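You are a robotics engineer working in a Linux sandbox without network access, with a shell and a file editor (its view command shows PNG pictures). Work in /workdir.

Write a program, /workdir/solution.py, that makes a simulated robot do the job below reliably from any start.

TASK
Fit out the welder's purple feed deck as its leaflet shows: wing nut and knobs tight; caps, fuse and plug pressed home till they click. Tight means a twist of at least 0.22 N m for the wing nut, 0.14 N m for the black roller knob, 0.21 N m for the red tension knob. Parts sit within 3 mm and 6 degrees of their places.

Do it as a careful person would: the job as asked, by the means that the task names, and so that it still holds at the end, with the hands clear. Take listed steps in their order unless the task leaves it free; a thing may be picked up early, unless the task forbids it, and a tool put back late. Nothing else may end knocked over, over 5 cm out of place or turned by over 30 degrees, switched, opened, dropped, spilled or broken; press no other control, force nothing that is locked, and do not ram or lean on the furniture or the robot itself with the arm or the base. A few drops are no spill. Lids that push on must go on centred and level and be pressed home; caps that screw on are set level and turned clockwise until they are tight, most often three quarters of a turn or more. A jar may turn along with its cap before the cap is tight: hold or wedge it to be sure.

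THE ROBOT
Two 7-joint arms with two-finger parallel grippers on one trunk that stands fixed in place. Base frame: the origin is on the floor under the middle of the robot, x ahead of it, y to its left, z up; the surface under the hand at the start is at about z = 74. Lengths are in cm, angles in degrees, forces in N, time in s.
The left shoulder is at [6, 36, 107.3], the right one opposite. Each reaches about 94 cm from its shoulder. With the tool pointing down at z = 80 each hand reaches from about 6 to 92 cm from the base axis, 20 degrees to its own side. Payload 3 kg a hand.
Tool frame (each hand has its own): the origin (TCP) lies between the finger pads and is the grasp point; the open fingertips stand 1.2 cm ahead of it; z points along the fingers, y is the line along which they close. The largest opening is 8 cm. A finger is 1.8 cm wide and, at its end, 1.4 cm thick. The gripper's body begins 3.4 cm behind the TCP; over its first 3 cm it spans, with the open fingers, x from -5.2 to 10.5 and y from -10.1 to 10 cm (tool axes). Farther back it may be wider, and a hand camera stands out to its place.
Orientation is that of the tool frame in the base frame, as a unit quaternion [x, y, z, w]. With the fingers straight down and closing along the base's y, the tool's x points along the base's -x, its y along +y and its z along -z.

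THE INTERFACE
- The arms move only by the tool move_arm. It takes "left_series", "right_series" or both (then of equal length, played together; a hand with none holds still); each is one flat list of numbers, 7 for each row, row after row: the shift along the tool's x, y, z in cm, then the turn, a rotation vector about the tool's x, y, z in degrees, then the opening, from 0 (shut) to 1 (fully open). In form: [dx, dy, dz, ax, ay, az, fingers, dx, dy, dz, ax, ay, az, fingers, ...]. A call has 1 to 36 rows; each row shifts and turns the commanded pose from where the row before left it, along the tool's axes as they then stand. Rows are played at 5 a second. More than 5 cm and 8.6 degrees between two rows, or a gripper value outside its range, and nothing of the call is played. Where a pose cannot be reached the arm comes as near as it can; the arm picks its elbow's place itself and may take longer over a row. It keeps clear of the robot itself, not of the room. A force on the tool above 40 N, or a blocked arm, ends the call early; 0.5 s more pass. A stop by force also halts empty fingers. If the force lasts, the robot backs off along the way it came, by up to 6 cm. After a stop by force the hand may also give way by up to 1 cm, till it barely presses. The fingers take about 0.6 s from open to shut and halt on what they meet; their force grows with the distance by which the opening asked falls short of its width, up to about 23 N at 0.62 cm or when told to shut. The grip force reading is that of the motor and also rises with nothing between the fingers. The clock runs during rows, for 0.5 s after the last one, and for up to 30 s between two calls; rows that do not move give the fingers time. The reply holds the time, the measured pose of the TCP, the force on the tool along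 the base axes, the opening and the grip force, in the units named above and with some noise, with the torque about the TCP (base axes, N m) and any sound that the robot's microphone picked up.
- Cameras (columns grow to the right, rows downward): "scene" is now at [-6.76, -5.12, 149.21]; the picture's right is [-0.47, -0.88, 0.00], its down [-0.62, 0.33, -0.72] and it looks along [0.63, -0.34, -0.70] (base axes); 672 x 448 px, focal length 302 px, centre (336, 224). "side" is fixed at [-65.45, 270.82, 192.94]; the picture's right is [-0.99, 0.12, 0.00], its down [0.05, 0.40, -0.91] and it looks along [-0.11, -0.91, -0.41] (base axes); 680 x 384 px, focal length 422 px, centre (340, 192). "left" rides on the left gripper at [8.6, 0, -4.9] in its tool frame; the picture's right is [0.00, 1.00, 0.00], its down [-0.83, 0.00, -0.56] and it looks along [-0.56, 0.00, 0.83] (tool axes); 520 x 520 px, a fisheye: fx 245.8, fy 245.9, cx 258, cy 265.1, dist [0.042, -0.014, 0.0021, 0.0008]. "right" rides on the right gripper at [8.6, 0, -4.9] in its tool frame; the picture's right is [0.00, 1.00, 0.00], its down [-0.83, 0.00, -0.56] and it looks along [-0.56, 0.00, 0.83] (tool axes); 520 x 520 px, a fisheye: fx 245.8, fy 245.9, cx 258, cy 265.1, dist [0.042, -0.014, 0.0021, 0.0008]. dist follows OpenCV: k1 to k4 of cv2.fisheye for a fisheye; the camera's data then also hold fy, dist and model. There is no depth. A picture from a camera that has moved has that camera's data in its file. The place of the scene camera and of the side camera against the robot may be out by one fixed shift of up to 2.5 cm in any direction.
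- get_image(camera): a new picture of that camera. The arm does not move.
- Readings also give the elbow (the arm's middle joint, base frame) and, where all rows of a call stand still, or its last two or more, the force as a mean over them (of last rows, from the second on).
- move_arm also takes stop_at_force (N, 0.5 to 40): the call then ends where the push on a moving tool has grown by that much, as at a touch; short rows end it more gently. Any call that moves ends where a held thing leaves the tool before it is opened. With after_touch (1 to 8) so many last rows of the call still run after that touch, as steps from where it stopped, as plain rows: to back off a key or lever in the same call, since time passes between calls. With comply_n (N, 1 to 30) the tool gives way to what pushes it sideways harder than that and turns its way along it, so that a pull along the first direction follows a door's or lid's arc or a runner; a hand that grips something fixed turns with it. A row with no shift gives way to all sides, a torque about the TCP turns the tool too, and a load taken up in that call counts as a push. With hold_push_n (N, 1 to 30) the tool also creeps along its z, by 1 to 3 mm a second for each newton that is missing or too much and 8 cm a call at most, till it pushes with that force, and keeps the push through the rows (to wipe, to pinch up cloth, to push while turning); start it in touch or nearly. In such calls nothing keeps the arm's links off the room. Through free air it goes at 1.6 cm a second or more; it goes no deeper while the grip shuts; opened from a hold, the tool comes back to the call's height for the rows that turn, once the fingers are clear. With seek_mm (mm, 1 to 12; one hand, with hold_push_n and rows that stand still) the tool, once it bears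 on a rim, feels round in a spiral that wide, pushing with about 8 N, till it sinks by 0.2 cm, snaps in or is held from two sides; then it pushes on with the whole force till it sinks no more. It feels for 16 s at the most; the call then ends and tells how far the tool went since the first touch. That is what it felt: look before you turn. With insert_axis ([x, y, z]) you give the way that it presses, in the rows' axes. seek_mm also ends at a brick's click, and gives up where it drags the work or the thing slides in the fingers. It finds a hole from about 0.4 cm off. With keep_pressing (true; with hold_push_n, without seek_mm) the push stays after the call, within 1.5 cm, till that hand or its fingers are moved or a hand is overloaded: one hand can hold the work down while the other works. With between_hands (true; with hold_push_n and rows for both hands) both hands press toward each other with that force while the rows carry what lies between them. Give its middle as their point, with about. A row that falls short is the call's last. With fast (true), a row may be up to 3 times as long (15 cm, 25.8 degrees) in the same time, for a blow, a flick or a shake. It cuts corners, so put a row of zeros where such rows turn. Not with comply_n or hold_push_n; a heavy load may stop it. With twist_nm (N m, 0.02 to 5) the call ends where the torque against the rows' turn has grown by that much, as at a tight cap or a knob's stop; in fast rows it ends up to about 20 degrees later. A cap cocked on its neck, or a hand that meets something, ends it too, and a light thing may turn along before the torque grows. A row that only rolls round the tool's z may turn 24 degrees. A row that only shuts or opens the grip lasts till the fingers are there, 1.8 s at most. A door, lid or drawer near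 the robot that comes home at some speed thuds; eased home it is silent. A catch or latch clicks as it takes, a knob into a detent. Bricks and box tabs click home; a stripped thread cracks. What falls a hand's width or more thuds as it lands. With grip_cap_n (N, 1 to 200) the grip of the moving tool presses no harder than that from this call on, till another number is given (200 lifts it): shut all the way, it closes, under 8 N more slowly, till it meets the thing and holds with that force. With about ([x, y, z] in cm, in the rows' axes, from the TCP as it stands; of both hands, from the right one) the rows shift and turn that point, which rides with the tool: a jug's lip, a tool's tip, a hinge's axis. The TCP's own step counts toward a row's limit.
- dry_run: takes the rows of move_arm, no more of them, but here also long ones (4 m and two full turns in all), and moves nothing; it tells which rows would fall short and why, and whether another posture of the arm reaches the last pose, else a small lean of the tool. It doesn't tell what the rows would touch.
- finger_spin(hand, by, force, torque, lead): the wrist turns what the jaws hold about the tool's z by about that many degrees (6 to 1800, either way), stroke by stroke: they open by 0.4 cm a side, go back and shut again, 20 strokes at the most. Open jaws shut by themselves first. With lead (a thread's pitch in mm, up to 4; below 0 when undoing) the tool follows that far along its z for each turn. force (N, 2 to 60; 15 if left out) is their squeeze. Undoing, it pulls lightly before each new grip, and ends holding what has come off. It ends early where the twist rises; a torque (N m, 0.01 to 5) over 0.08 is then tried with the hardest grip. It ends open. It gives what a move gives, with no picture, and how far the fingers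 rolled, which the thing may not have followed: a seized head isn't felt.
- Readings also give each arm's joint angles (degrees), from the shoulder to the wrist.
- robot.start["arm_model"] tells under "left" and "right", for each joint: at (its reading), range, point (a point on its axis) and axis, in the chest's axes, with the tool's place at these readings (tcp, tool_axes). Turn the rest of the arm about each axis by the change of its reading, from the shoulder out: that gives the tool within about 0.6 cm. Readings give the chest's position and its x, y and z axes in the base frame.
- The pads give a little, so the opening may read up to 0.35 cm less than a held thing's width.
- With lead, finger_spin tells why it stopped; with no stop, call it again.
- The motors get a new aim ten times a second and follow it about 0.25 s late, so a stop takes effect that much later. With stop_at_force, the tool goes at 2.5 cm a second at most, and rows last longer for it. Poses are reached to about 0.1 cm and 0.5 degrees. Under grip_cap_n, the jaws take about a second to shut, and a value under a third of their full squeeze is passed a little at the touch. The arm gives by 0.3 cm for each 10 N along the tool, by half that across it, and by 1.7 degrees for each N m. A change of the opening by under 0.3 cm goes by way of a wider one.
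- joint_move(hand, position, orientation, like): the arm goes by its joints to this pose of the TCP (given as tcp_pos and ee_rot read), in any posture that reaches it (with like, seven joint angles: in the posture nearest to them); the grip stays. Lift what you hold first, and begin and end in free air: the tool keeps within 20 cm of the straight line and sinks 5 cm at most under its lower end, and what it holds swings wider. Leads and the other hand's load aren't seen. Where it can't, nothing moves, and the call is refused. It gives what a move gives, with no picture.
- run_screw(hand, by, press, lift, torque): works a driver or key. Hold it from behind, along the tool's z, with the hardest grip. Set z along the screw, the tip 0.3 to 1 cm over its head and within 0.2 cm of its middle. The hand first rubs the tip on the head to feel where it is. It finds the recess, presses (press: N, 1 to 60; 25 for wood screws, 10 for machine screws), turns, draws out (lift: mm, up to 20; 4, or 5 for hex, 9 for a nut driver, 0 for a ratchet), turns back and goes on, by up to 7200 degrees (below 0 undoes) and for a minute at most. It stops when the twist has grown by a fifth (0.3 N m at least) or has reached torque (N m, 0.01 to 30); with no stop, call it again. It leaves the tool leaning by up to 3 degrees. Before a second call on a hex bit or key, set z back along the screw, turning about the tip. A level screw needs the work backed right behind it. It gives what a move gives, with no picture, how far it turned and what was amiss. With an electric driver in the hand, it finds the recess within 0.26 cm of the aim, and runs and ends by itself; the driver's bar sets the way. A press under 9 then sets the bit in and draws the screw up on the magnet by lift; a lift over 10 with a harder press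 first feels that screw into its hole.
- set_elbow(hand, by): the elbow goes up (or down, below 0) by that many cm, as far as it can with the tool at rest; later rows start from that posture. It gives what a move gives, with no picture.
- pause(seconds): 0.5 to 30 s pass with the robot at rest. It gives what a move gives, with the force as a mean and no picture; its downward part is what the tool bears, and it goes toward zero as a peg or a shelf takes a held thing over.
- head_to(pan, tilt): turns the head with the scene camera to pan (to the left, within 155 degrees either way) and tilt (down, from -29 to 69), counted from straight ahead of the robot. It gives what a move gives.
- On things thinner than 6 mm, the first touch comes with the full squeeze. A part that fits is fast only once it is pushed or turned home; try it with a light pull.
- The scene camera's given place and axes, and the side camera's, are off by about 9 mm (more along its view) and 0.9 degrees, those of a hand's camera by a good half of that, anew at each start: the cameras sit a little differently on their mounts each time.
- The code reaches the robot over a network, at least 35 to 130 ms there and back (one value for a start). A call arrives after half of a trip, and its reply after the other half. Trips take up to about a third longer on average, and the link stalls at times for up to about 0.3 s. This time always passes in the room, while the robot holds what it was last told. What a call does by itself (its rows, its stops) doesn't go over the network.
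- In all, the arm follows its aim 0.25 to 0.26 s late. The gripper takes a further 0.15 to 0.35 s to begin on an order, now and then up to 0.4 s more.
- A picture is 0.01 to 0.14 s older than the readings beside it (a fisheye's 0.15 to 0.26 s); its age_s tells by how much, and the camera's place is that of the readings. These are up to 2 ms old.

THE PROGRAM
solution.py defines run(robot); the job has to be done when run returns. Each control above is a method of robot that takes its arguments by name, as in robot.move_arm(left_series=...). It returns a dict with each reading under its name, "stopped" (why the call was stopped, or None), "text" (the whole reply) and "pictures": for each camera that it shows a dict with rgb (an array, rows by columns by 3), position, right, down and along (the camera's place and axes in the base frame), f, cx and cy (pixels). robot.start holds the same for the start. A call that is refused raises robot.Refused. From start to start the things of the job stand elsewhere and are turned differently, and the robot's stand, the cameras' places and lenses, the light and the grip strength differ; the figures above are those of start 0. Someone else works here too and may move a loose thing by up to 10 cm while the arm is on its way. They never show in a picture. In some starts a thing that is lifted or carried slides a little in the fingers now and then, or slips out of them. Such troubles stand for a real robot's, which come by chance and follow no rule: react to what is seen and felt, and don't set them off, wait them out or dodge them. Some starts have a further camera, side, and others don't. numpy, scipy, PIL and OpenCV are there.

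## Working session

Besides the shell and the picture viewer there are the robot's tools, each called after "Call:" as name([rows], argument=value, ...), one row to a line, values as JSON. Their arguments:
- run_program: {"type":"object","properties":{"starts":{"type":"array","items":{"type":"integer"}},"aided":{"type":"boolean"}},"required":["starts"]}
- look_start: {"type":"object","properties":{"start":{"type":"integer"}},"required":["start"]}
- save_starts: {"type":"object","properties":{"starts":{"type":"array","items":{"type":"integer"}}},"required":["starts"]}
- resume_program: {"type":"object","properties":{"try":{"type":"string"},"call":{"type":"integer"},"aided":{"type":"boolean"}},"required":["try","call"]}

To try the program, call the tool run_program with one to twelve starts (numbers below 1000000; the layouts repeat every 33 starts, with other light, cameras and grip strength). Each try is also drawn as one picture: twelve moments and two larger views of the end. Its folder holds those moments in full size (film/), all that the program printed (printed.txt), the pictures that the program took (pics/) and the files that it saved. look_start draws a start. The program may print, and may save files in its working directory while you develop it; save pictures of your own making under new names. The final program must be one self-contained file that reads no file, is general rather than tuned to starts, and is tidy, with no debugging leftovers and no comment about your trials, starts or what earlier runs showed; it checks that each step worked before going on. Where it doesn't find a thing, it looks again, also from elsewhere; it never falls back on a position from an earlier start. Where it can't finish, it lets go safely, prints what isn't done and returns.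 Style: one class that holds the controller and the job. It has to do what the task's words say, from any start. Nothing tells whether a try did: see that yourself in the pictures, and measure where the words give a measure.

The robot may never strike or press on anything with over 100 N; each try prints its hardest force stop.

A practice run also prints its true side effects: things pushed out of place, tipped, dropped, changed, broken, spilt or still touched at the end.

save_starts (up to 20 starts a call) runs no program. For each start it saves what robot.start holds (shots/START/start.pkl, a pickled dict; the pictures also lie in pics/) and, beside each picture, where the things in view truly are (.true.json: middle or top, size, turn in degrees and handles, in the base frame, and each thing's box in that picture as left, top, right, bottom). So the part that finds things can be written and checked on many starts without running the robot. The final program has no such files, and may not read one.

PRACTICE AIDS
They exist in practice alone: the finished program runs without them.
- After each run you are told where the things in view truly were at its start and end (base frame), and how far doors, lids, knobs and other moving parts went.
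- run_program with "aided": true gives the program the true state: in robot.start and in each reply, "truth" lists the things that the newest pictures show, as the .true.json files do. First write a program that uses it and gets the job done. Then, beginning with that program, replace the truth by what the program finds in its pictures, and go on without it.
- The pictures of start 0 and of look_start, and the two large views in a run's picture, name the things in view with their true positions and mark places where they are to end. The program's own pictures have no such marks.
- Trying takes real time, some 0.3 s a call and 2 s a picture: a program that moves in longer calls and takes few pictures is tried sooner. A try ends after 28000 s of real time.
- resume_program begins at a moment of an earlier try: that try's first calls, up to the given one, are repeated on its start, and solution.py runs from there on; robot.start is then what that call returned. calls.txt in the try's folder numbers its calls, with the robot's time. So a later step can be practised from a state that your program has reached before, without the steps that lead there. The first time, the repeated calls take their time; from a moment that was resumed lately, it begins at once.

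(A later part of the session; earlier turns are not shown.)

```bash
cd /workdir && cat src/20_robot.py src/30_shapes.py
```

```text
# ---- The robot's body, as points that each keep a distance from other things. ----

HANDS = ("right", "left")
SIDE = {"left": 1.0, "right": -1.0}
OTHER = {"left": "right", "right": "left"}
PARKING = {"left": [(35, 42, 108), (42, 36, 108)], "right": [(35, -37, 112), (40, -30, 112)]}
FINGERS_DOWN = np.diag([-1.0, 1.0, -1.0, 1.0])
FULL_OPENING = 8.0
FINGERTIP = 1.2
CAMERA = np.array([8.6, 0.0, -4.9])
HOVER = 4.0
LIFT = 3.0
WITHDRAWAL = 4.2
REACH = 81.0
STROKE = 180
ARM_MARGIN = 2.5

# Ever wider choices of grasp: the step of yaw round a round part, the leans, the shifts aside, the skews and the rolls.
GRASP_RANGES = ((15, range(-50, 31, 10), (0, 0.5, -0.5), (0,), (0,)),
                (7.5, range(-55, 36, 5), (0, 0.4, -0.4, 0.7, -0.7), range(-40, 41, 10), (0,)),
                (15, range(-45, 31, 15), (0, 0.5, -0.5), range(-40, 41, 20), (-30, -15, 15, 30)))


def tool_pose(position, yaw=0.0, lean=0.0):
    """Tool looking along the yaw, fingers down; a lean swings the fingertips forward."""
    return shift(*position) @ turn(z=yaw) @ turn(y=-lean) @ FINGERS_DOWN


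def facing(point, seen_at, yaw=0.0, lean=0.0):
    """Tool pose in which the point has the tool coordinates seen_at."""
    return tool_pose(point, yaw, lean) @ shift(*-np.asarray(seen_at, float))


def split_turn(pose):
    """A tool's orientation as a tip about a level axis after a yaw."""
    down = -pose[:3, 2]
    axis = np.cross(UP, down)
    tip = unit(axis) * np.degrees(np.arctan2(np.linalg.norm(axis), down[2]))
    return tip, yaw_of(turn(*-tip) @ pose @ FINGERS_DOWN)


def grid(xs, ys, zs, keep):
    return np.array([[x, y, z, keep] for x in xs for y in ys for z in zs], float)


def finger_points():
    """One finger; y counts outward from the face of its pad."""
    rings = []
    for z in np.r_[1.2, 0.8, 0.35, -0.1, -0.5, -1.05, -1.6, -2.2, -2.8]:
        slant = np.clip((-0.5 - z) / 1.7, 0, 1)
        ring = grid(np.linspace(-1, 1, 5) * (0.9 + 0.15 * slant),
                    np.linspace(0.9 * slant, 1.4 + 1.2 * slant, 4), [z], 0.05 + 0.1 * slant)
        rim = np.ones((5, 4), bool)
        rim[1:-1, 1:-1] = z == 1.2
        rings.append(ring[rim.ravel()])
    return np.vstack(rings)


FINGER = finger_points()
PALM = np.vstack([
    grid([-1.9, -0.65, 0.65, 1.9], np.linspace(-9.4, 9.4, 19), [-3.6], 0.25),
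    grid([-1.9, 1.9], np.linspace(-9.7, 9.7, 13), [-4.8, -6.5, -9.0], 0.5),
    grid([-5.3], np.linspace(-2.2, 2.2, 5), [-4.85, -6.0, -7.2], 0.15),
    grid([-3.6], [-2.0, 0.0, 2.0], [-4.2], 0.35),
    grid([9.6], [-1.3, 0.0, 1.3], [-5.0], 0.12),
    grid([7.3], [-1.2, 0.0, 1.2], [-5.5], 0.4),
    grid([10.4], [-1.2, 0.0, 1.2], [-6.5], 0.3),
    grid([5.0, 8.8], [0.0], [-7.7], 1.4),
    grid([0.0], [0.0], [-12.5, -16.0, -20.0, -23.5], 5.4),
    grid([0.0], [-7.5, 7.5], [-12.0], 3.0)])

# Balls round the links: the joint that moves it last, the joint it lies at, its offset with the arm
# stretched upright (forward, toward the other arm, up), and its radius.
ARM_BALLS = (
    (1, 1, (0, 0, 12), 7.5), (2, 2, (0, 0, -10), 7.5), (2, 2, (2, 0, -2), 7.5),
    (2, 3, (0, 6, 0), 8.0), (3, 3, (0, -6, 0), 8.0), (3, 3, (-8, 0, 9), 7.6), (4, 4, (0, 0, -22), 6.8),
    (4, 4, (0, 6, -14), 5.5), (4, 4, (0, 8, -7), 5.2), (4, 4, (0, 8, 0), 6.0), (5, 5, (0, 0, 0), 6.6))

HAND_BALLS = np.vstack([grid([0.0], [-7.0, 0.0, 7.0], [-6.0, -18.0], 7.0), [[9.0, 0.0, -6.0, 4.0], [0.0, 0.0, 0.0, 8.0]]])

GRIPPER_SOLIDS = [solid(rectangle(4.6, 21.0), -10.0, -3.2, drawn="")]
FINGER_SOLIDS = [solid(rectangle(1.9, 1.55, y=0.68), -0.55, 1.25, drawn=""),
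                 solid([[-0.5, 0.4], [-0.5, 1.5], [-2.2, 2.75], [-3.4, 2.75], [-3.4, 0.7], [-2.1, 0.7]],
                       -1.1, 1.1, frame=turn(y=-90), drawn="")]


def placed(pose, points):
    return np.c_[carry(pose, points[:, :3]), points[:, 3]]


def hand_points(opening):
    finger = FINGER + [0, opening / 2, 0, 0]
    return np.vstack([finger, finger * [1, -1, 1, 1], PALM])


def read_chain(model, chest, side):
    """An arm's joints with all readings at zero, in the base frame."""
    chain = {"axes": unit(np.array(model["axis"]) @ chest[:3, :3].T), "points": carry(chest, model["point"]),
             "range": np.array(model["range"], float), "tool": chest @ shift(*model["tcp"])}
    chain["tool"][:3, :3] = Rotation.from_matrix(chest[:3, :3] @ np.array(model["tool_axes"]).T).as_matrix()
    _, chain["points"], chain["axes"], chain["tool"] = forward(chain, -np.array(model["at"]))
    chain["links"] = np.array([ball[0] for ball in ARM_BALLS])
    chain["balls"] = np.array([[*(chain["points"][at] + np.multiply(offset, [1, -side, 1])), 1.0]
                               for _, at, offset, _ in ARM_BALLS])
    return chain


def forward(chain, joints):
    """The links' displacements, the joints' points and axes, and the tool's pose."""
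    steps = np.tile(np.eye(4), (7, 1, 1))
    steps[:, :3, :3] = Rotation.from_rotvec(chain["axes"] * np.radians(joints)[:, None]).as_matrix()
    steps[:, :3, 3] = chain["points"] - np.einsum("nij,nj->ni", steps[:, :3, :3], chain["points"])
    for index in range(1, 7):
        steps[index] = steps[index - 1] @ steps[index]
    points = np.einsum("nij,nj->ni", steps[:, :3, :3], chain["points"]) + steps[:, :3, 3]
    return steps, points, np.einsum("nij,nj->ni", steps[:, :3, :3], chain["axes"]), steps[6] @ chain["tool"]


def bearing_of(chain, pose):
    """Direction in which the wrist lies from the shoulder when the tool has this pose."""
    reach = pose[:3, 3] - 20 * pose[:3, 2] - chain["points"][0]
    return np.degrees(np.arctan2(reach[1], reach[0]))


def arm_points(chain, joints):
    centres = np.einsum("nij,nj->ni", forward(chain, joints)[0][chain["links"]], chain["balls"])
    return np.c_[centres[:, :3], [ball[3] for ball in ARM_BALLS]]


def solve_joints(chain, joints, goal, swivel=None, rounds=8):
    """Joint angles for a tool pose, by the least change or with the elbow swung left by swivel; or None."""
    joints = np.array(joints, float)
    for _ in range(rounds):
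        _, points, axes, tool = forward(chain, joints)
        error = np.r_[(goal[:3, 3] - tool[:3, 3]) / 50, cv2.Rodrigues(goal[:3, :3] @ tool[:3, :3].T)[0].ravel()]
        jacobian = np.vstack([np.cross(axes, tool[:3, 3] - points).T / 50, axes.T])
        if swivel is not None:
            line, upper = points[4] - points[0], points[3] - points[0]
            share = upper @ line / (line @ line)
            left = unit(np.cross(UP, line))
            elbow_rate = np.cross(axes, points[3] - points) @ left * (np.arange(7) < 3)
            wrist_rate = np.cross(axes, points[4] - points) @ left * (np.arange(7) < 4)
            wanted = np.linalg.norm(upper - share * line) * np.sin(np.radians(swivel))
            error = np.r_[error, (wanted - upper @ left) / 400]
            jacobian = np.vstack([jacobian, (elbow_rate - share * wrist_rate) / 400])
        if np.abs(error).max() < 5e-4:
            low, high = chain["range"].T
            return joints if ((joints > low + 4) & (joints < high - 4)).all() and joints[3] > 30 else None
        step = np.degrees(jacobian.T @ np.linalg.solve(jacobian @ jacobian.T + 1e-5 * np.eye(len(error)), error))
        joints += step * min(1.0, 25 / np.abs(step).max())
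        joints[3] = max(joints[3], 28.0)
    return None


def way_poses(start, goal, laps=0, step=4.0, angle=7.5):
    """Poses from start (left out) to goal; laps adds whole turns to the change of yaw."""
    (tip_a, yaw_a), (tip_b, yaw_b) = split_turn(start), split_turn(goal)
    swing = wrap(yaw_b - yaw_a) + 360 * laps
    count = int(max(gap(start, goal)[0] / step, (abs(swing) + np.linalg.norm(tip_b - tip_a)) / angle)) + 1
    return [shift(*(start[:3, 3] + share * (goal[:3, 3] - start[:3, 3]))) @ turn(*(tip_a + share * (tip_b - tip_a)))
            @ turn(z=yaw_a + share * swing) @ FINGERS_DOWN for share in np.arange(1, count + 1) / count]


# ---- The things of the job. Each frame has its origin under the thing's middle, z up. ----

TABLE = 74.0
DECK_TOP = 4.0
SPINDLE, PIVOT, STUD, SHAFT = (0.5, 8.2), (2.8, -2.5), (2.8, -12.5), (-1.2, -7.5)
INLET, OUTLET, FUSE, PLUG = (0.3, -3.6), (0.3, -11.4), (-6.4, -3.8), (-6.4, -10.4)

DECK = [
    solid(rectangle(16.4, 28.4), 0, DECK_TOP, drawn="top", spacing=0.6),
    solid(rectangle(16.8, 28.8), 0, DECK_TOP - 0.3, drawn=""),
    solid(rectangle(8.2, 13.2, 0.5, -7.4), DECK_TOP, 5.2, spacing=0.35,
          holes=[rectangle(1.36, 2.06, *INLET), rectangle(1.36, 2.06, *OUTLET)]),
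    solid(rectangle(3.0, 11.4, -6.4, -7.5), DECK_TOP, 5.4, spacing=0.35,
          holes=[rectangle(1.26, 1.66, *FUSE), circle(0.21, -6.4, -9.45), circle(0.21, -6.4, -11.35)]),
    solid(circle(1.5, *SPINDLE), DECK_TOP, 5.8, spacing=0.3),
    solid(circle(0.73, *SPINDLE), 5.8, 12.15, drawn="sides", spacing=0.3),
    solid(circle(0.4, *SPINDLE), 12.15, 13.15, drawn="top sides"),
    solid(circle(0.5, *PIVOT), 5.2, 7.0, drawn="top sides"),
    solid(circle(0.4, *STUD), 5.2, 6.9, drawn="top sides"),
    solid(circle(0.9, *SHAFT), 5.2, 5.95, drawn="top sides"),
    solid(rectangle(1.0, 1.0, *SHAFT), 5.95, 7.05, drawn="top sides"),
    solid(circle(0.28, *SHAFT), 7.05, 7.8, drawn="top sides"),
    *(solid(circle(0.27, x, y), DECK_TOP - 0.1, DECK_TOP + 0.02, drawn="top")
      for x in (-7.4, 7.4) for y in (-13.4, 0.0, 13.4))]

CRADLE = [
    solid(rectangle(12.4, 15.5), 0, 0.6, drawn="top", spacing=0.4),
    solid(rectangle(1.8, 13.5, -3.4, 0.0), 0.6, 1.3, spacing=0.4),
    *(solid(rectangle(6.0, 0.8, 2.9, y), 0.6, 1.4, drawn="") for y in (-3.7, 2.9)),
    *(solid(circle(0.3, x, y), 0.55, 0.65, drawn="top") for x in (-5.4, 5.4) for y in (-6.95, 6.95))]


def ring(radius, height, bore, low=0.0, **options):
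    return solid(circle(radius), low, height, [circle(bore)], **options)


def grip(width, z, yaw=0.0, x=0.0, y=0.0, roll=0.0, length=0.0):
    """A place to pinch a part. The fingers close along the y of its frame; length is that of flat faces."""
    return {"width": width, "length": length, "frame": shift(x, y, z) @ turn(z=yaw) @ turn(x=roll)}


def part(solids, period, grips, place, seat, entry, fixing="loose", yaw=0.0, torque=0.0, pitch=0.125, clear=0.0,
         two_sided=False):
    """A part looks the same after a turn by period (0: round). Going onto the deck at place, its foot
    meets the post or socket at the height entry and ends at the height seat."""
    corners = np.vstack([piece["corners"] for piece in solids])
    return {"solids": solids, "period": period, "grips": grips, "fixing": fixing, "torque": torque, "pitch": pitch,
            "clear": clear,
            "seat": shift(*place, seat) @ turn(z=yaw), "travel": entry - seat, "corners": corners, "two_sided": two_sided,
            "height": corners[:, 2].max(), "middle": (corners.min(0) + corners.max(0)) / 2, "radius": np.hypot(*corners[:, :2].T).max()}


def off_upright(spec, pose):
    """By how many degrees a part is from standing as it has to."""
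    return min(tilt_of(pose), 180 - tilt_of(pose)) if spec["two_sided"] else tilt_of(pose)


WING = [[0.75, 0.2], [1.46, 0.48], [2.28, 1.58], [2.1, 2.36], [1.41, 2.34], [0.75, 1.16]]
GUIDE = [solid(rectangle(2.0, 1.3), 0, 3.3), solid(circle(0.3), -1.68, 1.68, frame=shift(z=2.68) @ turn(y=90))]
GUIDE_GRIPS = [grip(1.3, 2.7, length=2.4), grip(2.0, 1.3, 90), grip(3.36, 2.68, 90)]
PIN = (1.6, -7.5)

PARTS = {
    "brake washer": part([ring(1.98, 0.4, 0.8)], 0, [grip(4.0, 0.4)], SPINDLE, 5.8, 12.15, two_sided=True),
    "spool": part([ring(4.95, 0.28, 0.85, spacing=0.3), ring(4.95, 4.4, 0.85, low=4.12, spacing=0.3),
                   solid(circle(4.2), 0.28, 4.12, drawn="sides"),
                   *(ring(radius, 4.41, 0.85, low=-0.01, drawn="top foot", spacing=0.3) for radius in (4.0, 2.0))],
                  0, [grip(4.4, 2.2, x=3.2, roll=90)], SPINDLE, 6.2, 12.15),
    "spool washer": part([ring(1.78, 0.38, 0.8)], 0, [grip(3.6, 0.4)], SPINDLE, 10.6, 12.15, two_sided=True),
    "collar": part([ring(1.2, 1.36, 0.8)], 0, [grip(2.4, 0.85)], SPINDLE, 11.0, 12.15, two_sided=True),
    "wing nut": part([solid(circle(1.08), 0, 0.27, drawn="top"), ring(0.83, 1.14, 0.44, low=0.27, drawn="top sides"),
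                      *(solid(WING, -0.24, 0.24, frame=turn(z=angle) @ turn(x=90)) for angle in (0, 180))],
                     180, [grip(1.66, 1.27), grip(4.5, 1.7, 90)], SPINDLE, 12.4, 13.15, "screw", torque=0.22, clear=5.6),
    "drive roller": part([solid(circle(1.5), 0, 1.18, [rectangle(1.07, 1.07)])], 90,
                         [grip(3.0, 0.85, yaw) for yaw in range(0, 90, 15)], SHAFT, 6.0, 7.05, two_sided=True),
    "black knob": part([ring(1.27, 1.8, 0.32, low=0.55), solid(circle(0.7), 0, 0.55, drawn="")], 0,
                       [grip(2.6, 1.15)], SHAFT, 7.2, 7.8, "screw", torque=0.14, pitch=0.1),
    "inlet guide": part(GUIDE, 180, GUIDE_GRIPS, INLET, 4.0, 5.2, yaw=90),
    "outlet guide": part(GUIDE, 180, GUIDE_GRIPS, OUTLET, 4.0, 5.2, yaw=90),
    "pressure arm": part([solid(rectangle(12.2, 2.0), 0, 1.0, [circle(0.54, -5.0), circle(0.44, 5.0)], spacing=0.25),
                          solid(rectangle(2.38, 1.12, 0, -1.54), 0, 1.0),
                          solid(circle(0.4, 0, -1.2), 1.0, 2.65, drawn="top sides")], 360,
                         [grip(0.8, 1.85, 90, y=-1.2), grip(3.1, 0.8, y=-0.55, length=2.0),
                          *(grip(2.0, 0.8, x=x, length=2.0) for x in (-3.0, 3.0))], (2.8, -7.5), 5.2, 7.0, yaw=-90),
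    "idler bearing": part([ring(1.2, 0.79, 0.43), ring(0.99, 0.8, 0.64, low=0.78, drawn="top")], 0,
                          [grip(2.4, 0.8)], PIN, 6.2, 7.9, two_sided=True),
    "green cap": part([solid(circle(0.85), 0, 1.28)], 0, [grip(1.7, 0.95)], PIVOT, 6.25, 7.0, "click"),
    "yellow cap": part([solid(circle(0.7), 0, 1.28)], 0, [grip(1.4, 0.95)], PIN, 7.05, 7.9, "click"),
    "red knob": part([ring(1.37, 2.6, 0.43, low=0.5), solid(circle(0.8), 0, 0.5, drawn="")], 0,
                     [grip(2.8, 2.0)], STUD, 6.2, 6.9, "screw", torque=0.21),
    "fuse": part([solid(rectangle(1.6, 1.2), 0, 2.7), solid(rectangle(1.2, 0.8), 2.7, 2.71, drawn="top")], 180,
                 [grip(1.2, 2.2, length=1.6), grip(1.6, 2.2, 90, length=1.2)], FUSE, 4.0, 5.4, "click", yaw=90),
    "plug": part([solid(rectangle(3.16, 1.33), 1.3, 3.54),
                  *(solid(circle(0.17, x), 0, 1.3, drawn="foot sides") for x in (-0.95, 0.95))], 180,
                 [grip(1.4, 2.6, length=3.2), grip(3.2, 2.6, 90)], PLUG, 4.25, 5.55, "click", yaw=90)}

LEAFLET = [solid(rectangle(32.2, 42.2, 16.1), -0.4, 0, frame=shift(z=0.5) @ turn(y=-57), drawn="top", spacing=1.0),
           solid([[0, 0], [20, 0], [17.5, 27]], -21.1, 21.1, frame=turn(x=90), drawn="")]
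HOLDER = [solid(rectangle(2.8, 4.8), 0, 1.5, [circle(0.26, 0, y) for y in (-0.95, 0.95)])]
```

```bash
cd /workdir && cat src/40_vision.py src/45_finding.py src/49_class.py
```

```text
# ---- Seeing. ----

def make_view(picture, tool, opening, mount, offset=np.zeros(3)):
    nominal = shift(*picture["position"] + offset)
    nominal[:3, :3] = Rotation.from_matrix(np.array([picture[axis] for axis in ("right", "down", "along")]).T).as_matrix()
    lens = {"dist": picture["dist"], "focal": np.array([picture["f"], picture["fy"]]),
            "centre": np.array([picture["cx"], picture["cy"]])}
    rgb = np.ascontiguousarray(picture["rgb"])
    rows, columns = np.indices(rgb.shape[:2])
    inside = np.hypot(columns - lens["centre"][0], rows - lens["centre"][1]) < 268
    inside[:3] = inside[-3:] = inside[:, :3] = inside[:, -3:] = False
    jaws = [tool @ turn(z=angle) @ shift(y=opening / 2) for angle in (0, 180)]
    return {"rgb": rgb, "soft": cv2.GaussianBlur(rgb.astype(np.float32), (0, 0), 0.6), "lens": lens,
            "inside": inside.astype(np.float32), "nominal": nominal, "camera": nominal @ nudge(mount), "tool": tool,
            "covers": [(GRIPPER_SOLIDS, tool), *((FINGER_SOLIDS, jaw) for jaw in jaws)]}


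def in_sight(view, points, covers=()):
    """Which points lie in the picture and behind neither the hand nor one of the covers (solids, pose)."""
    seen = sample(view["inside"], project(view["lens"], view["camera"], points)) > 0.99
    for solids, pose in (*view["covers"], *covers):
        if seen.any():
            seen[seen] = ~hidden(solids, pose, view["camera"][:3, 3], points[seen], margin=0.0)
    return seen


def find_edges(view, points, tangents, reach):
    """For each point of a model's edge: its pixel, the edge's normal, how far off the picture has it, a weight."""
    pixels = project(view["lens"], view["camera"], points)
    along = unit(project(view["lens"], view["camera"], points + 0.01 * tangents) - pixels)
    normals = np.c_[along[:, 1], -along[:, 0]]
    step = 0.25 if reach < 5 else 0.5
    half = int(0.5 / step)
    offsets = np.arange(-reach - 1, reach + 1.01, step)
    line = pixels[:, None] + offsets[:, None] * normals[:, None]
    profile = sum(sample(view["soft"], line + k * along[:, None]) for k in (-1, 0, 1)) / 3
    slope = np.linalg.norm(profile[:, 2 * half:] - profile[:, :-2 * half], axis=2)
    offsets, inner = offsets[half:-half], slope[:, 1:-1]
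    merit = np.sqrt(inner) * np.exp(-0.5 * (offsets[1:-1] / (0.6 * reach)) ** 2) \
        * ((inner >= slope[:, :-2]) & (inner > slope[:, 2:]))
    best = merit.argmax(1) + 1
    before, peak, after = (slope[np.arange(len(best)), best + k] for k in (-1, 0, 1))
    found = offsets[best] + step * np.clip(0.5 * (before - after) / np.minimum(before - 2 * peak + after, -1e-6), -1, 1)
    return pixels, normals, found, np.minimum(peak / 20, 1) * ((merit.max(1) > 0) & (peak > 4))


def fit_edges(solids, pose, views, spread, reaches, covers=(), mount=None, axes=None):
    """Moves a thing till its edges lie on those of the pictures.

    spread tells how uncertain the pose is, along and about its own axes or those of the pose axes. With mount,
    the camera's seat on the hand is fitted too, in place. Returns the pose and the share of the edges that match.
    """
    axes = pose if axes is None else axes
    start, within, moved = pose, inverse(axes) @ pose, np.zeros(6)
    stiffness = 1 / np.square(np.r_[spread, [] if mount is None else [0.8] * 3 + [0.9] * 3] + 1e-6)
    steps = 1e-3 * np.eye(6)
    share = 0.0
    for reach in reaches:
        rates, misses, weights = [], [], []
        for view in views:
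            edges = visible_edges(solids, pose, view["camera"][:3, 3])
            edges = edges[in_sight(view, carry(pose, edges[:, :3]), covers)] if len(edges) else edges
            if len(edges) < 3:
                continue
            points = carry(pose, edges[:, :3])
            pixels, normals, miss, weight = find_edges(view, points, edges[:, 3:] @ pose[:3, :3].T, reach)
            trials = [(view["camera"], carry(axes @ nudge(moved + step) @ within, edges[:, :3])) for step in steps]
            if mount is not None:
                trials += [(view["nominal"] @ nudge(mount + step), points) for step in steps]
            rates.append(np.transpose([((project(view["lens"], *trial) - pixels) * normals).sum(1) / 1e-3
                                       for trial in trials]))
            misses.append(miss)
            weights.append(weight)
        if not rates:
            return start, 0.0
        rate, miss, weight = np.vstack(rates), np.concatenate(misses), np.concatenate(weights)
        so_far = moved if mount is None else np.r_[moved, mount]
        change = np.zeros(len(so_far))
        for _ in range(6):
            trust = weight / (1 + ((miss - rate @ change) / (0.25 * reach)) ** 2) / max(1.0, reach / 1.5) ** 2
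            change = np.linalg.solve(rate.T @ (rate * trust[:, None]) + np.diag(stiffness),
                                     rate.T @ (trust * miss) - stiffness * so_far)
        moved += change[:6]
        pose = axes @ nudge(moved) @ within
        if mount is not None:
            mount += change[6:]
            for view in views:
                view["camera"] = view["nominal"] @ nudge(mount)
        share = np.mean((np.abs(miss - rate @ change) < 0.8) & (weight > 0))
    return pose, share


def ground_grid(pose, length, width, cell):
    """Points of a patch in the pose's x-y plane; rows run along x, columns along y."""
    xs, ys = (np.arange(-size / 2, size / 2 + 1e-6, cell) for size in (length, width))
    return carry(pose, np.stack([*np.meshgrid(xs, ys, indexing="ij"), np.zeros((len(xs), len(ys)))], -1))


def unwarp(view, points, covers=()):
    """The colours at an array of points, and which of them are in sight."""
    seen = in_sight(view, points.reshape(-1, 3), covers).reshape(points.shape[:-1])
    return sample(view["soft"], project(view["lens"], view["camera"], points)), seen


def spot_deck(view):
    """The likeliest pose of the deck, by its pale top, dark plates and purple sides; and how well it fits."""
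    cell, best = 0.5, (None, -1.0)
    patch = ground_grid(np.eye(4), 21, 33, cell)
    flat = patch.reshape(-1, 3)
    top, dark = (clearance(solids, shift(z=-height), flat).reshape(patch.shape[:2]) < 0
                 for solids, height in ((DECK[:1], 2.0), (DECK[2:4], 4.6)))
    front = (patch[..., 0] < -8.3) & (np.abs(patch[..., 1]) < 14)
    pattern = np.dstack([np.where(dark, -1.0, np.where(top, 1.0, -0.3)), front * 2.0]).astype(np.float32)
    for yaw in range(-30, 31, 5):
        plane = shift(65, -20, TABLE + DECK_TOP + 0.4) @ turn(z=yaw)
        points = ground_grid(plane, 80, 110, cell)
        colours, seen = unwarp(view, points)
        logs = np.log(colours + 4)
        light = logs.mean(2)
        purple = np.minimum(logs[..., 0], logs[..., 2]) - logs[..., 1]
        image = np.dstack([light - np.median(light[seen]), 4 * np.clip(purple, 0, 0.4)]) * seen[..., None]
        scores = cv2.matchTemplate(image.astype(np.float32), pattern, cv2.TM_CCOEFF_NORMED)
        row, column = np.unravel_index(np.nan_to_num(scores).argmax(), scores.shape)
        if scores[row, column] > best[1]:
            middle = points[row + pattern.shape[0] // 2, column + pattern.shape[1] // 2]
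            best = shift(*middle[:2], TABLE) @ turn(z=yaw), scores[row, column]
    return best


def log_colours(colours):
    """Brightness and two measures of hue that do not change with it."""
    logs = np.log(np.asarray(colours, np.float32) + 4)
    return np.stack([logs.mean(-1), logs[..., 0] - logs[..., 1], logs[..., 1] - logs[..., 2]], -1)


def balance(views, deck):
    """The hue of the deck's pale top and of the table round it, as this camera shows them."""
    hues = []
    for patch in (ground_grid(deck @ shift(0, 6, DECK_TOP), 14, 12, 1.0), ground_grid(deck @ shift(-17, -8), 14, 44, 1.0)):
        found = [unwarp(view, patch, [(DECK[4:6], deck)]) for view in views]
        hues.append(np.median(log_colours(np.vstack([colours[seen] for colours, seen in found])), 0)[1:])
    return hues


def brownness(view, points, covers=()):
    """How much the picture looks like the table at these points (1; grey is 0), NaN out of sight."""
    colours, seen = unwarp(view, points, covers)
    white, brown = view["balance"]
    share = (log_colours(colours)[..., 1:] - white) @ (brown - white) / np.sum((brown - white) ** 2)
    return np.where(seen, np.clip(share, 0, 1), np.nan)


def known_mean(values, axis, least=1):
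    """Mean of the values that are not NaN; NaN where fewer than least are."""
    count = np.sum(~np.isnan(values), axis)
    return np.where(count >= least, np.nansum(values, axis) / np.maximum(count, 1), np.nan)


def table_edge(views, start, breadth):
    """How far along the x of the start pose the table ends; None if it is not seen to."""
    cell, length = 0.2, 60.0
    points = ground_grid(start @ shift(length / 2), length, breadth, cell)[:, ::5]
    brown = known_mean(np.array([brownness(view, points) for view in views]), 0)
    profile = known_mean(brown, 1, least=4)
    reach = int(2.0 / cell)
    drop = known_mean(np.array([profile[reach - k:len(profile) - reach - k] - profile[reach + k:len(profile) - reach + k]
                                for k in range(1, reach + 1)]), 0, least=reach)
    if not (drop > 0.3).any():
        return None
    return (np.nanargmax(drop) + reach) * cell


def spot_leaflets(views, deck):
    """Poses of the leaflets behind the deck, by the outline that their pale sheets have against the table."""
    across = np.linspace(-20, 20, 21)
    board = LEAFLET[0]["frame"]
    inner = [[0.8, y, 0] for y in across] + [[x, y, 0] for x in (1.5, 3, 4.5, 6, 7.5) for y in (-20.2, 20.2)]
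    outer = [[-1.2, y, 0] for y in across] + [[x, y, 0] for x in (0, 1, 2, 3, 4) for y in (-22.6, 22.6)]
    points = np.vstack([carry(board, inner), outer])
    cell = 1.0
    places = ground_grid(deck @ shift(24, 30), 24, 120, cell)
    maps = {}
    best = np.full(places.shape[:2], -1.0), np.zeros(places.shape[:2])
    for height in set(np.round(points[:, 2])):
        field = ground_grid(deck @ shift(24, 30, height), 44, 170, 0.5)
        maps[height] = known_mean(np.array([brownness(view, field, [(DECK[1:3], deck)]) for view in views]), 0).astype(np.float32)
    local = carry(inverse(deck), places)
    for yaw in range(-14, 15, 2):
        offsets = carry(turn(z=yaw), points)
        brown = np.array([sample(maps[round(z)], np.stack([local[..., 1] + y + 55, local[..., 0] + x - 2], -1) * 2)
                          for x, y, z in offsets])
        contrast = np.nan_to_num(brown[len(inner):] - brown[:len(inner)], nan=0.25)
        score = (contrast[:len(across)].mean(0) + contrast[len(across):].mean(0)) / 2
        best = np.maximum(score, best[0]), np.where(score > best[0], yaw, best[1])
    found = []
    for _ in range(2):
        row, column = np.unravel_index(best[0].argmax(), best[0].shape)
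        found.append((deck @ shift(*local[row, column]) @ turn(z=best[1][row, column]), best[0][row, column]))
        best[0][:, max(0, column - 40):column + 40] = -1
    return found


# ---- Finding things: by the spots where every picture differs from the plain surface that should be there. ----

CELL = 0.25


def make_chart(centre, length, width, floors):
    """A grid of points on the table and on the floors (solid, pose) that stand on it, with a number for each surface."""
    points = ground_grid(centre, length, width, CELL)
    surfaces = np.zeros(points.shape[:2], int)
    for number, (piece, pose) in enumerate(floors, 1):
        normals, offsets = piece["planes"]
        on = (carry(inverse(pose), points) @ normals[:-2].T < offsets[:-2]).all(-1)
        points[on, 2], surfaces[on] = pose[2, 3] + piece["high"], number
    return {"points": points + 0.04 * UP, "surfaces": surfaces, "centre": centre}


def oddness(view, chart, covers):
    """How unlike its surroundings the picture is at each point of the chart, from 0 to 1; NaN out of sight."""
    colours, seen = unwarp(view, chart["points"], covers)
    toward = view["camera"][:3, 3] - chart["points"]
    seen &= toward[..., 2] > 0.4 * np.linalg.norm(toward, axis=-1)
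    logs, rest = log_colours(colours), np.zeros(colours.shape, np.float32)
    for surface in np.unique(chart["surfaces"][seen]):
        on = seen & (chart["surfaces"] == surface)
        rest[on] = logs[on] - np.median(logs[on], 0)
    rest -= (cv2.medianBlur(np.clip(128 + 100 * rest, 0, 255).astype(np.uint8), 41) - np.float32(128)) / 100
    light = np.maximum(rest[..., 0] / 0.5, -rest[..., 0] / 1.3)
    odd = np.sqrt(light ** 2 + (rest[..., 1] ** 2 + rest[..., 2] ** 2) / 0.22 ** 2)
    return np.where(seen, np.clip(1.6 * odd - 0.6, 0, 1), np.nan).astype(np.float32)


class Trouble(Exception):
    """A step did not work as planned."""


class Failure(Exception):
    """The job cannot go on."""


class FeedDeckFitter:
    """Controls the two arms and fits out the feed deck."""

    def __init__(self, robot):
        self.robot = robot
        self.state = robot.start
        chest = shift(*self.state["chest position"])
        chest[:3, :3] = Rotation.from_matrix(np.transpose(self.state["chest axes"])).as_matrix()
        self.chain = {hand: read_chain(self.state["arm_model"][hand], chest, SIDE[hand]) for hand in HANDS}
        self.offset = {hand: np.zeros(3) for hand in HANDS}
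        self.aim = {hand: self.pose(hand) for hand in HANDS}
        self.opening = dict.fromkeys(HANDS, FULL_OPENING)
        self.mount = {hand: np.zeros(6) for hand in HANDS}
        self.hub = {"right": np.array([50.0, -25.0, 100.0]), "left": np.array([50.0, 20.0, 100.0])}
        self.held = dict.fromkeys(HANDS)
        self.things = {}
        self.last_seen = {}
        self.mounted = []
        self.spurned = []
        self.heard = []
        self.balance = dict.fromkeys(HANDS)
        self.parked = set()
        self.resting = {}
        for hand in HANDS:
            self.note_rest(hand)
```

```bash
cd /workdir && cat src/50_motion.py src/55_looking.py
```

```text
    # ---- Readings and calls ----

    def pose(self, hand):
        pose = shift(*self.state[hand + "_tcp_pos"] + self.offset[hand])
        pose[:3, :3] = Rotation.from_quat(self.state[hand + "_ee_rot"]).as_matrix()
        return pose

    def joints(self, hand):
        return np.array(self.state[hand + "_joint angles"], float)

    def width(self, hand):
        return self.state[hand + "_width"]

    def force(self, hand):
        return np.array(self.state.get(hand + "_mean force", self.state[hand + "_contact_force"]), float)

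    def call(self, hand, control, /, **arguments):
        """Uses a control that leaves the hand's aim where the hand ends. Returns why it stopped."""
        self.state = getattr(self.robot, control)(**arguments)
        self.aim[hand] = self.pose(hand)
        self.heard += re.findall("heard: .*(?:snap|click)", self.state["text"])
        held = self.held[hand]
        if held is not None and (self.width(hand) < 0.4 * held["width"] or "left the tool" in (self.state["stopped"] or "")):
            self.last_seen[held["name"]] = carry(self.held_pose(hand), PARTS[held["name"]]["middle"])
            self.held[hand] = None
            self.tell(hand, "DROP")  #dev
            raise Trouble(f"the {held['name']} slipped out of the fingers")
        return self.state["stopped"]

    def play(self, hand, poses, rest=0, **options):
        """Leads the hand's aim through the poses, a row for each. Returns why it stopped."""
        poses = list(poses)
        poses += [poses[-1] if poses else self.aim[hand]] * rest
        for first in range(0, len(poses), 36):
            aim, series = self.aim[hand], []
            for pose in poses[first:first + 36]:
                row = inverse(aim) @ pose
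                series += [*row[:3, 3], *rotation_vector(row), self.opening[hand] / FULL_OPENING]
                aim = pose
            stopped = self.call(hand, "move_arm", **{hand + "_series": [round(float(v), 5) for v in series]}, **options)
            if stopped:
                return stopped
            distance, angle = gap(aim, self.aim[hand])
            if distance > 1.5 or angle > 8:
                return "it fell short"
            if "hold_push_n" not in options:
                self.aim[hand] = aim
        return None

    def slide(self, hand, goal, step=2.0, rest=0, **options):
        return self.play(hand, way_poses(self.aim[hand], goal, step=step), rest, **options)

    def move_by(self, hand, offset, step=1.0, rest=0, **options):
        start, along = self.aim[hand], unit(offset)
        stopped = self.slide(hand, shift(*offset) @ start, step, rest, **options)
        if "row's line" in (stopped or ""):
            self.aim[hand] = shift(*along * (along @ (self.pose(hand) - start)[:3, 3])) @ start
        return stopped

    def feel(self, hand, way, force):
        """Moves slowly along the way till the hand meets something. Returns whether it did."""
        return bool(self.move_by(hand, way, step=0.13, stop_at_force=force))

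    def set_fingers(self, hand, opening, **options):
        self.opening[hand] = float(np.clip(opening, 0, FULL_OPENING))
        return self.play(hand, [], rest=3, **options)

    def settle(self, hand, goal, within=0.04):
        """Works off the play in the joints till the measured pose is the goal."""
        for _ in range(8):
            error = goal @ inverse(self.pose(hand))
            offset, twist = goal[:3, 3] - self.pose(hand)[:3, 3], rotation_vector(error)
            if np.linalg.norm(offset * [1, 1, 0.4]) < within and np.linalg.norm(twist) < 0.6:
                break
            aim = shift(*(self.aim[hand][:3, 3] + 0.7 * offset)) @ turn(*0.6 * twist) \
                @ shift(*-self.aim[hand][:3, 3]) @ self.aim[hand]
            if self.slide(hand, aim):
                break

    # ---- Keeping clear of things ----

    def add_thing(self, name, solids, pose):
        corners = carry(pose, np.vstack([piece["corners"] for piece in solids]))
        self.things[name] = {"solids": solids, "pose": pose, "low": corners.min(0), "high": corners.max(0)}

    def slack(self, points, ignore=()):
        """Least room that the points (x, y, z, radius) have, up to 3 cm."""
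        least = 3.0
        centres, radii = points[:, :3], points[:, 3]
        low, high = centres - radii[:, None] - least, centres + radii[:, None] + least
        lowest, highest = low.min(0), high.max(0)
        for name, thing in self.things.items():
            if name in ignore or (thing["low"] > highest).any() or (thing["high"] < lowest).any():
                continue
            near = ((low < thing["high"]) & (high > thing["low"])).all(1)
            if near.any():
                least = min(least, (clearance(thing["solids"], thing["pose"], centres[near]) - radii[near]).min())
        return least

    def hand_slack(self, pose, opening, ignore=(), load=None):
        points = hand_points(opening)
        if load is not None:
            points = np.vstack([points, load])
        return self.slack(placed(pose, points), ignore)

    def arm_slack(self, hand, joints, pose):
        """Room between this arm and the things, and between it and the other arm at its rest."""
        arm = arm_points(self.chain[hand], joints)
        mine, theirs = np.vstack([arm, placed(pose, HAND_BALLS)]), self.resting[OTHER[hand]]
        apart = np.linalg.norm(mine[:, None, :3] - theirs[:, :3], axis=2) - mine[:, 3:] - theirs[:, 3]
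        return min(self.slack(arm), apart.min() - 2.0)

    def note_rest(self, hand):
        self.resting[hand] = np.vstack([arm_points(self.chain[hand], self.joints(hand)), placed(self.pose(hand), HAND_BALLS)])

    def follow(self, hand, joints, poses, margin=0.0):
        """The posture in which the arm ends when led through the poses; None if it would fail or lose its margin."""
        for pose in poses:
            before, joints = joints, solve_joints(self.chain[hand], joints, pose)
            if joints is None or np.abs(joints - before).max() > 25 or self.arm_slack(hand, joints, pose) < margin:
                return None
        return joints

    def postures(self, hand, pose):
        """Yields postures that reach the pose and keep clear, the plainest first."""
        chain, side = self.chain[hand], SIDE[hand]
        reach = pose[:3, 3] - 20 * pose[:3, 2] - chain["points"][0]
        if np.linalg.norm(reach) > REACH:
            return
        bearing = bearing_of(chain, pose)
        roll = wrap(side * (split_turn(pose)[1] - bearing) + 45) - 45
        far = np.hypot(*reach[:2])
        joints = np.array([-side * bearing, far - 40, 0, 215 - 1.7 * far, 0, 55, roll])
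        cramped = []
        for swivel in (0, 20, 40, 60, -20, -40):
            found = solve_joints(chain, joints, pose, -side * swivel, rounds=30)
            slack = -1 if found is None else self.arm_slack(hand, found, pose)
            if slack >= ARM_MARGIN:
                yield found
            elif slack >= 0:
                cramped.append(found)
        yield from cramped

    def can_repose(self, hand, start, end):
        """Whether the arm can go from one posture to another by its joints, with the tool staying near its place."""
        place = forward(self.chain[hand], start)[3][:3, 3]
        for share in np.linspace(0.1, 0.9, 5 + int(np.abs(end - start).max() / 15)):
            between = start + share * (end - start)
            tool = forward(self.chain[hand], between)[3]
            if tool[2, 3] < place[2] - 4 or np.linalg.norm(tool[:3, 3] - place) > 17 \
                    or self.arm_slack(hand, between, tool) < -0.5 or self.room(hand, tool) < 1.2:
                return False
        return True

    def room(self, hand, pose):
        """Room of the hand as it is now, with what it holds, at this pose."""
        return self.hand_slack(pose, self.width(hand), load=self.load(hand))

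    def ways(self, hand, start, goal):
        """Yields the corners before and after the leg on which the hand turns, the shortest way first."""
        def raised(pose, height):
            return shift(z=max(0.0, TABLE + height - pose[2, 3])) @ pose

        def at_hub(pose):
            return shift(*(self.hub[hand] - pose[:3, 3])) @ pose

        yield [start], [goal]
        for height in (9, 13, 18, 24):
            if TABLE + height > min(start[2, 3], goal[2, 3]):
                yield [start, raised(start, height)], [raised(goal, height), goal]
        for height in (0, 13, 20):
            yield [start, raised(start, height), at_hub(start)], [at_hub(goal), raised(goal, height), goal]

    def plan_way(self, hand, goal, then, refusals, margin):
        """Rows that lead to the goal in a posture from which the arm can go on through the poses of then.

        Returns the rows before a change of posture, that posture (or None) and the rows after it; or None.
        For each of the robot's refusals one change of posture is passed over.
        """
        def rows(corners, laps=0):
            legs = [way_poses(a, b, laps) for a, b in zip(corners, corners[1:]) if laps or max(gap(a, b)) > 0.01]
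            return [pose for leg in legs for pose in leg + leg[-1:]]

        def free(poses):
            for a, b in zip(poses, poses[1:]):
                for pose in way_poses(a, b, step=1.5):
                    need = min(1.2, *(room + 0.15 * np.hypot(*(pose - end)[:2, 3]) - 0.1 for end, room in ends))
                    if self.room(hand, pose) < need:
                        return False
            return True

        chain, start, now = self.chain[hand], self.aim[hand], self.joints(hand)
        ends = [(pose, self.room(hand, pose)) for pose in (start, goal)]
        finals = [joints for joints in self.postures(hand, goal) if self.follow(hand, joints, then) is not None]
        if not finals or ends[1][1] < 0:
            return None
        margin = min(margin, self.arm_slack(hand, now, start) - 0.3, max(0.0, self.arm_slack(hand, finals[0], goal) - 0.3))
        swing = SIDE[hand] * (finals[0][6] - now[6]) + bearing_of(chain, goal) - bearing_of(chain, start)
        laps = round((swing - wrap(split_turn(goal)[1] - split_turn(start)[1])) / 360)
        fallback = None
        for before, after in self.ways(hand, start, goal):
            first, second = rows(before), rows([before[-1], after[0]], laps) + rows(after)
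            between = self.follow(hand, now, first, margin) if free([start, *first, *second]) else None
            if between is None:
                continue
            arrival = self.follow(hand, between, second, margin)
            direct = arrival is not None and self.follow(hand, arrival, then) is not None
            for final in finals[:3]:
                wanted = self.follow(hand, final, [*second[::-1], before[-1]], margin)
                if wanted is None:
                    continue
                if direct and np.linalg.norm(forward(chain, wanted)[1][3] - forward(chain, between)[1][3]) < 9:
                    return [], None, first + second
                if self.can_repose(hand, between, wanted):
                    refusals -= 1
                    if refusals < 0:
                        return first, wanted, second
                    break
            if direct and fallback is None:
                fallback = [], None, first + second
        return fallback

    def go(self, hand, goal, then=()):
        """Takes the hand through free air to the goal. Returns False if there is no way."""
        self.park(OTHER[hand])
        return self.travel(hand, goal, then)

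    def park(self, hand):
        """Takes the hand out of the other one's way."""
        if hand not in self.parked:
            if not any(self.travel(hand, tool_pose(place, yaw)) for place in PARKING[hand] for yaw in (0, -60 * SIDE[hand])):
                raise Trouble(f"the {hand} arm finds no way to its rest")
            self.parked.add(hand)
            self.note_rest(hand)

    def travel(self, hand, goal, then=()):
        for refusals in range(4):
            plan = self.plan_way(hand, goal, then, refusals, ARM_MARGIN) or self.plan_way(hand, goal, then, refusals, 0.0)
            if plan is None:
                break
            self.parked.discard(hand)
            first, posture, second = plan
            stopped = self.play(hand, first)
            if posture is not None and not stopped:
                pose = shift(*-self.offset[hand]) @ self.aim[hand]
                try:
                    stopped = self.call(hand, "joint_move", hand=hand, position=pose[:3, 3].tolist(), like=posture.tolist(),
                                        orientation=Rotation.from_matrix(pose[:3, :3]).as_quat().tolist())
                except self.robot.Refused:
                    self.note("REFUSED joint_move", self.joints(hand), posture)  #dev
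                    continue
            stopped = stopped or self.play(hand, second)
            if stopped:
                raise Trouble(f"the {hand} arm was stopped on its way ({stopped})")
            return True
        return False

    # ---- Looking ----

    def look(self, hand):
        self.play(hand, [], rest=1)
        return self.see(hand, self.robot.get_image(camera=hand)["pictures"][hand])

    def see(self, hand, picture):
        view = make_view(picture, self.pose(hand), self.width(hand), self.mount[hand], self.offset[hand])
        view["balance"] = self.balance[hand]
        self.note(view=view, hand=hand)
        return view

    def covers(self, point, but=(), reach=25.0):
        """The things near a point, which may hide it."""
        return [(thing["solids"], thing["pose"]) for name, thing in self.things.items()
                if name not in (*but, "table", "wall", "unseen") and
                np.linalg.norm(np.clip(point, thing["low"], thing["high"]) - point) < reach]

    def look_at(self, hand, point, distance, but=(), yaw=0.0, steep=90.0, unlike=()):
        """A picture of a point, as nearly as may be with that yaw and that steep; None if the hand finds
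        no place for one. It keeps away from the places of the pictures in unlike."""
        seen_at = CAMERA + distance * unit([-0.2, 0, 1])
        covers, options = self.covers(point, but), []
        for turned, lean in itertools.product(range(0, 360, 30), range(-48, 49, 12)):
            tool = facing(point, seen_at, yaw + turned, lean)
            eye = carry(tool, CAMERA)
            toward = unit(eye - point)
            cost = abs(np.degrees(np.arcsin(toward[2])) - steep) + abs(wrap(turned)) / 6 + sum(
                100 * max(0.0, 0.6 - np.linalg.norm(toward - unit(view["camera"][:3, 3] - point))) for view in unlike)
            options.append((cost, tool, eye))
        for _, tool, eye in sorted(options, key=lambda option: option[0])[:70]:
            if self.room(hand, tool) > 1.5 and not any(hidden(*cover, eye, point[None])[0] for cover in covers) \
                    and self.go(hand, tool):
                return self.look(hand)
        return None

    # ---- Getting to know the table ----

    def find_deck(self):
        """Places the deck roughly. Returns a first picture from each hand."""
        views = {hand: self.see(hand, self.robot.start["pictures"][hand]) for hand in HANDS}
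        self.add_thing("table", [solid(rectangle(110, 300), -5, 0, drawn="")], shift(75, 0, TABLE))
        self.add_thing("unseen", [solid(rectangle(110, 300), 0, 17, drawn="")], shift(75, 0, TABLE))
        for position in (None, (45, 15, 112), (55, 25, 108), (38, 30, 112)):
            if position is not None:
                for hand in HANDS:
                    if self.go(hand, tool_pose(np.multiply(position, [1, SIDE[hand], 1]))):
                        views[hand] = self.look(hand)
            for view in views.values():
                deck, score = spot_deck(view)
                deck, share = fit_edges(DECK, deck, [view], [2, 2, 0.5, 0.5, 0.5, 5], (10, 6, 4, 3, 2, 2))
                self.note("deck", score, share)
                if score > 0.45 and share > 0.55:
                    self.add_thing("deck", DECK, shift(*deck[:2, 3], TABLE) @ turn(z=yaw_of(deck)))
                    return views
        raise Trouble("the feed deck is not to be seen")

    def on_deck(self, *position):
        return self.things["deck"]["pose"] @ shift(*position)

    def map_room(self, views, margin):
        """Notes the wall at the table's right edge and the leaflets behind the deck."""
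        deck = self.on_deck()
        start = deck @ turn(z=-90) @ shift(20, -5)
        edge = table_edge(views, start, 50)
        if edge is not None:
            self.add_thing("wall", [solid(rectangle(20, 300, 10), -TABLE, 150, drawn="")], start @ shift(edge + 0.5 - margin))
        for index, (pose, score) in enumerate(spot_leaflets(views, deck)):
            self.things.pop(f"leaflet {index}", None)
            if score > 0.45:
                if not margin:
                    pose = fit_edges(LEAFLET, pose, views, [1, 1, 0, 0, 0, 2], (6, 4, 3, 2), [(DECK, deck)])[0]
                self.add_thing(f"leaflet {index}", LEAFLET, pose @ shift(-margin))
            self.note("leaflet", pose[:2, 3] - deck[:2, 3], yaw_of(pose), score, "edge", edge)

    def calibrate(self, hand, views, shots):
        """Fits the camera's seat on the hand to pictures of the deck from all sides. The right hand's pictures
        place the deck; the left arm's readings are then shifted to agree with them."""
        deck, share = self.on_deck(), 0.0
        for shot in (None, *shots):
            if shot is not None:
                place, yaw, lean = shot
                tool = self.on_deck() @ tool_pose(place, yaw, lean)
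                inward = unit((self.chain[hand]["points"][0] - tool[:3, 3]) * [1, 1, 0])
                if not any(self.go(hand, shift(*(back * inward + 0.4 * back * UP)) @ tool) for back in range(0, 21, 4)):
                    continue
                views.append(self.look(hand))
            reaches = (14, 10, 6, 4, 3, 2) if len(views) < 4 else (6, 4, 3, 2, 1.5)
            start, spread = (deck, [1.5, 1.5, 0.02, 0, 0, 2]) if hand == "right" else (self.on_deck(), [0.1, 0.1, 0.02, 0, 0, 0])
            deck, share = fit_edges(DECK, shift(*start[:2, 3], TABLE) @ turn(z=yaw_of(start)), views, spread, reaches,
                                    mount=self.mount[hand])
            if hand == "right":
                self.add_thing("deck", DECK, deck)
            self.note("mount", hand, self.mount[hand], deck[:3, 3], yaw_of(deck), share)
        if share < 0.55 or len(views) < 4:
            raise Trouble(f"the {hand} camera's pictures do not fit the deck")
        self.offset[hand] = (self.on_deck() - deck)[:3, 3]
        self.aim[hand] = shift(*self.offset[hand]) @ self.aim[hand]
        for view in views:
            view["camera"] = shift(*self.offset[hand]) @ view["camera"]
        self.balance[hand] = balance(views, self.on_deck())
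        for view in views:
            view["balance"] = self.balance[hand]

    def survey(self):
        """Calibrates both cameras and takes pictures of the whole work place."""
        first = self.find_deck()
        for view in first.values():
            view["balance"] = balance([view], self.on_deck())
        self.map_room(list(first.values()), margin=2.0)
        self.add_thing("unseen", [solid(rectangle(110, 300), 0, 10.6, drawn="")], shift(75, 0, TABLE))
        self.hub = {hand: self.on_deck(-14, 16 + 20 * SIDE[hand], 25)[:3, 3] for hand in HANDS}
        views = []
        for hand, shots, spots in (
                ("left", [((0, 6, 19), yaw, 0) for yaw in (-90, 0, 90, 180)] + [((0, 5, 18), -40, 30)],
                 [(-20, 24), (-4, 27), (15, 26)]),
                ("right", [((0, 0, 19), 0, 20), *(((-1, -6, 14), yaw, 0) for yaw in (-90, 0, 90, 180))],
                 [(-21, 0), (-20, -25), (2, -27), (23, -27), (15, -9), (15, 7)]))[::-1]:
            taken = [first[hand]]
            self.calibrate(hand, taken, shots)
            for spot in spots:
                taken.append(self.look_at(hand, self.on_deck(*spot, 0.5)[:3, 3], 23))
            views += [view for view in taken if view is not None]
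        self.map_room(views, margin=0.0)
        return views
```

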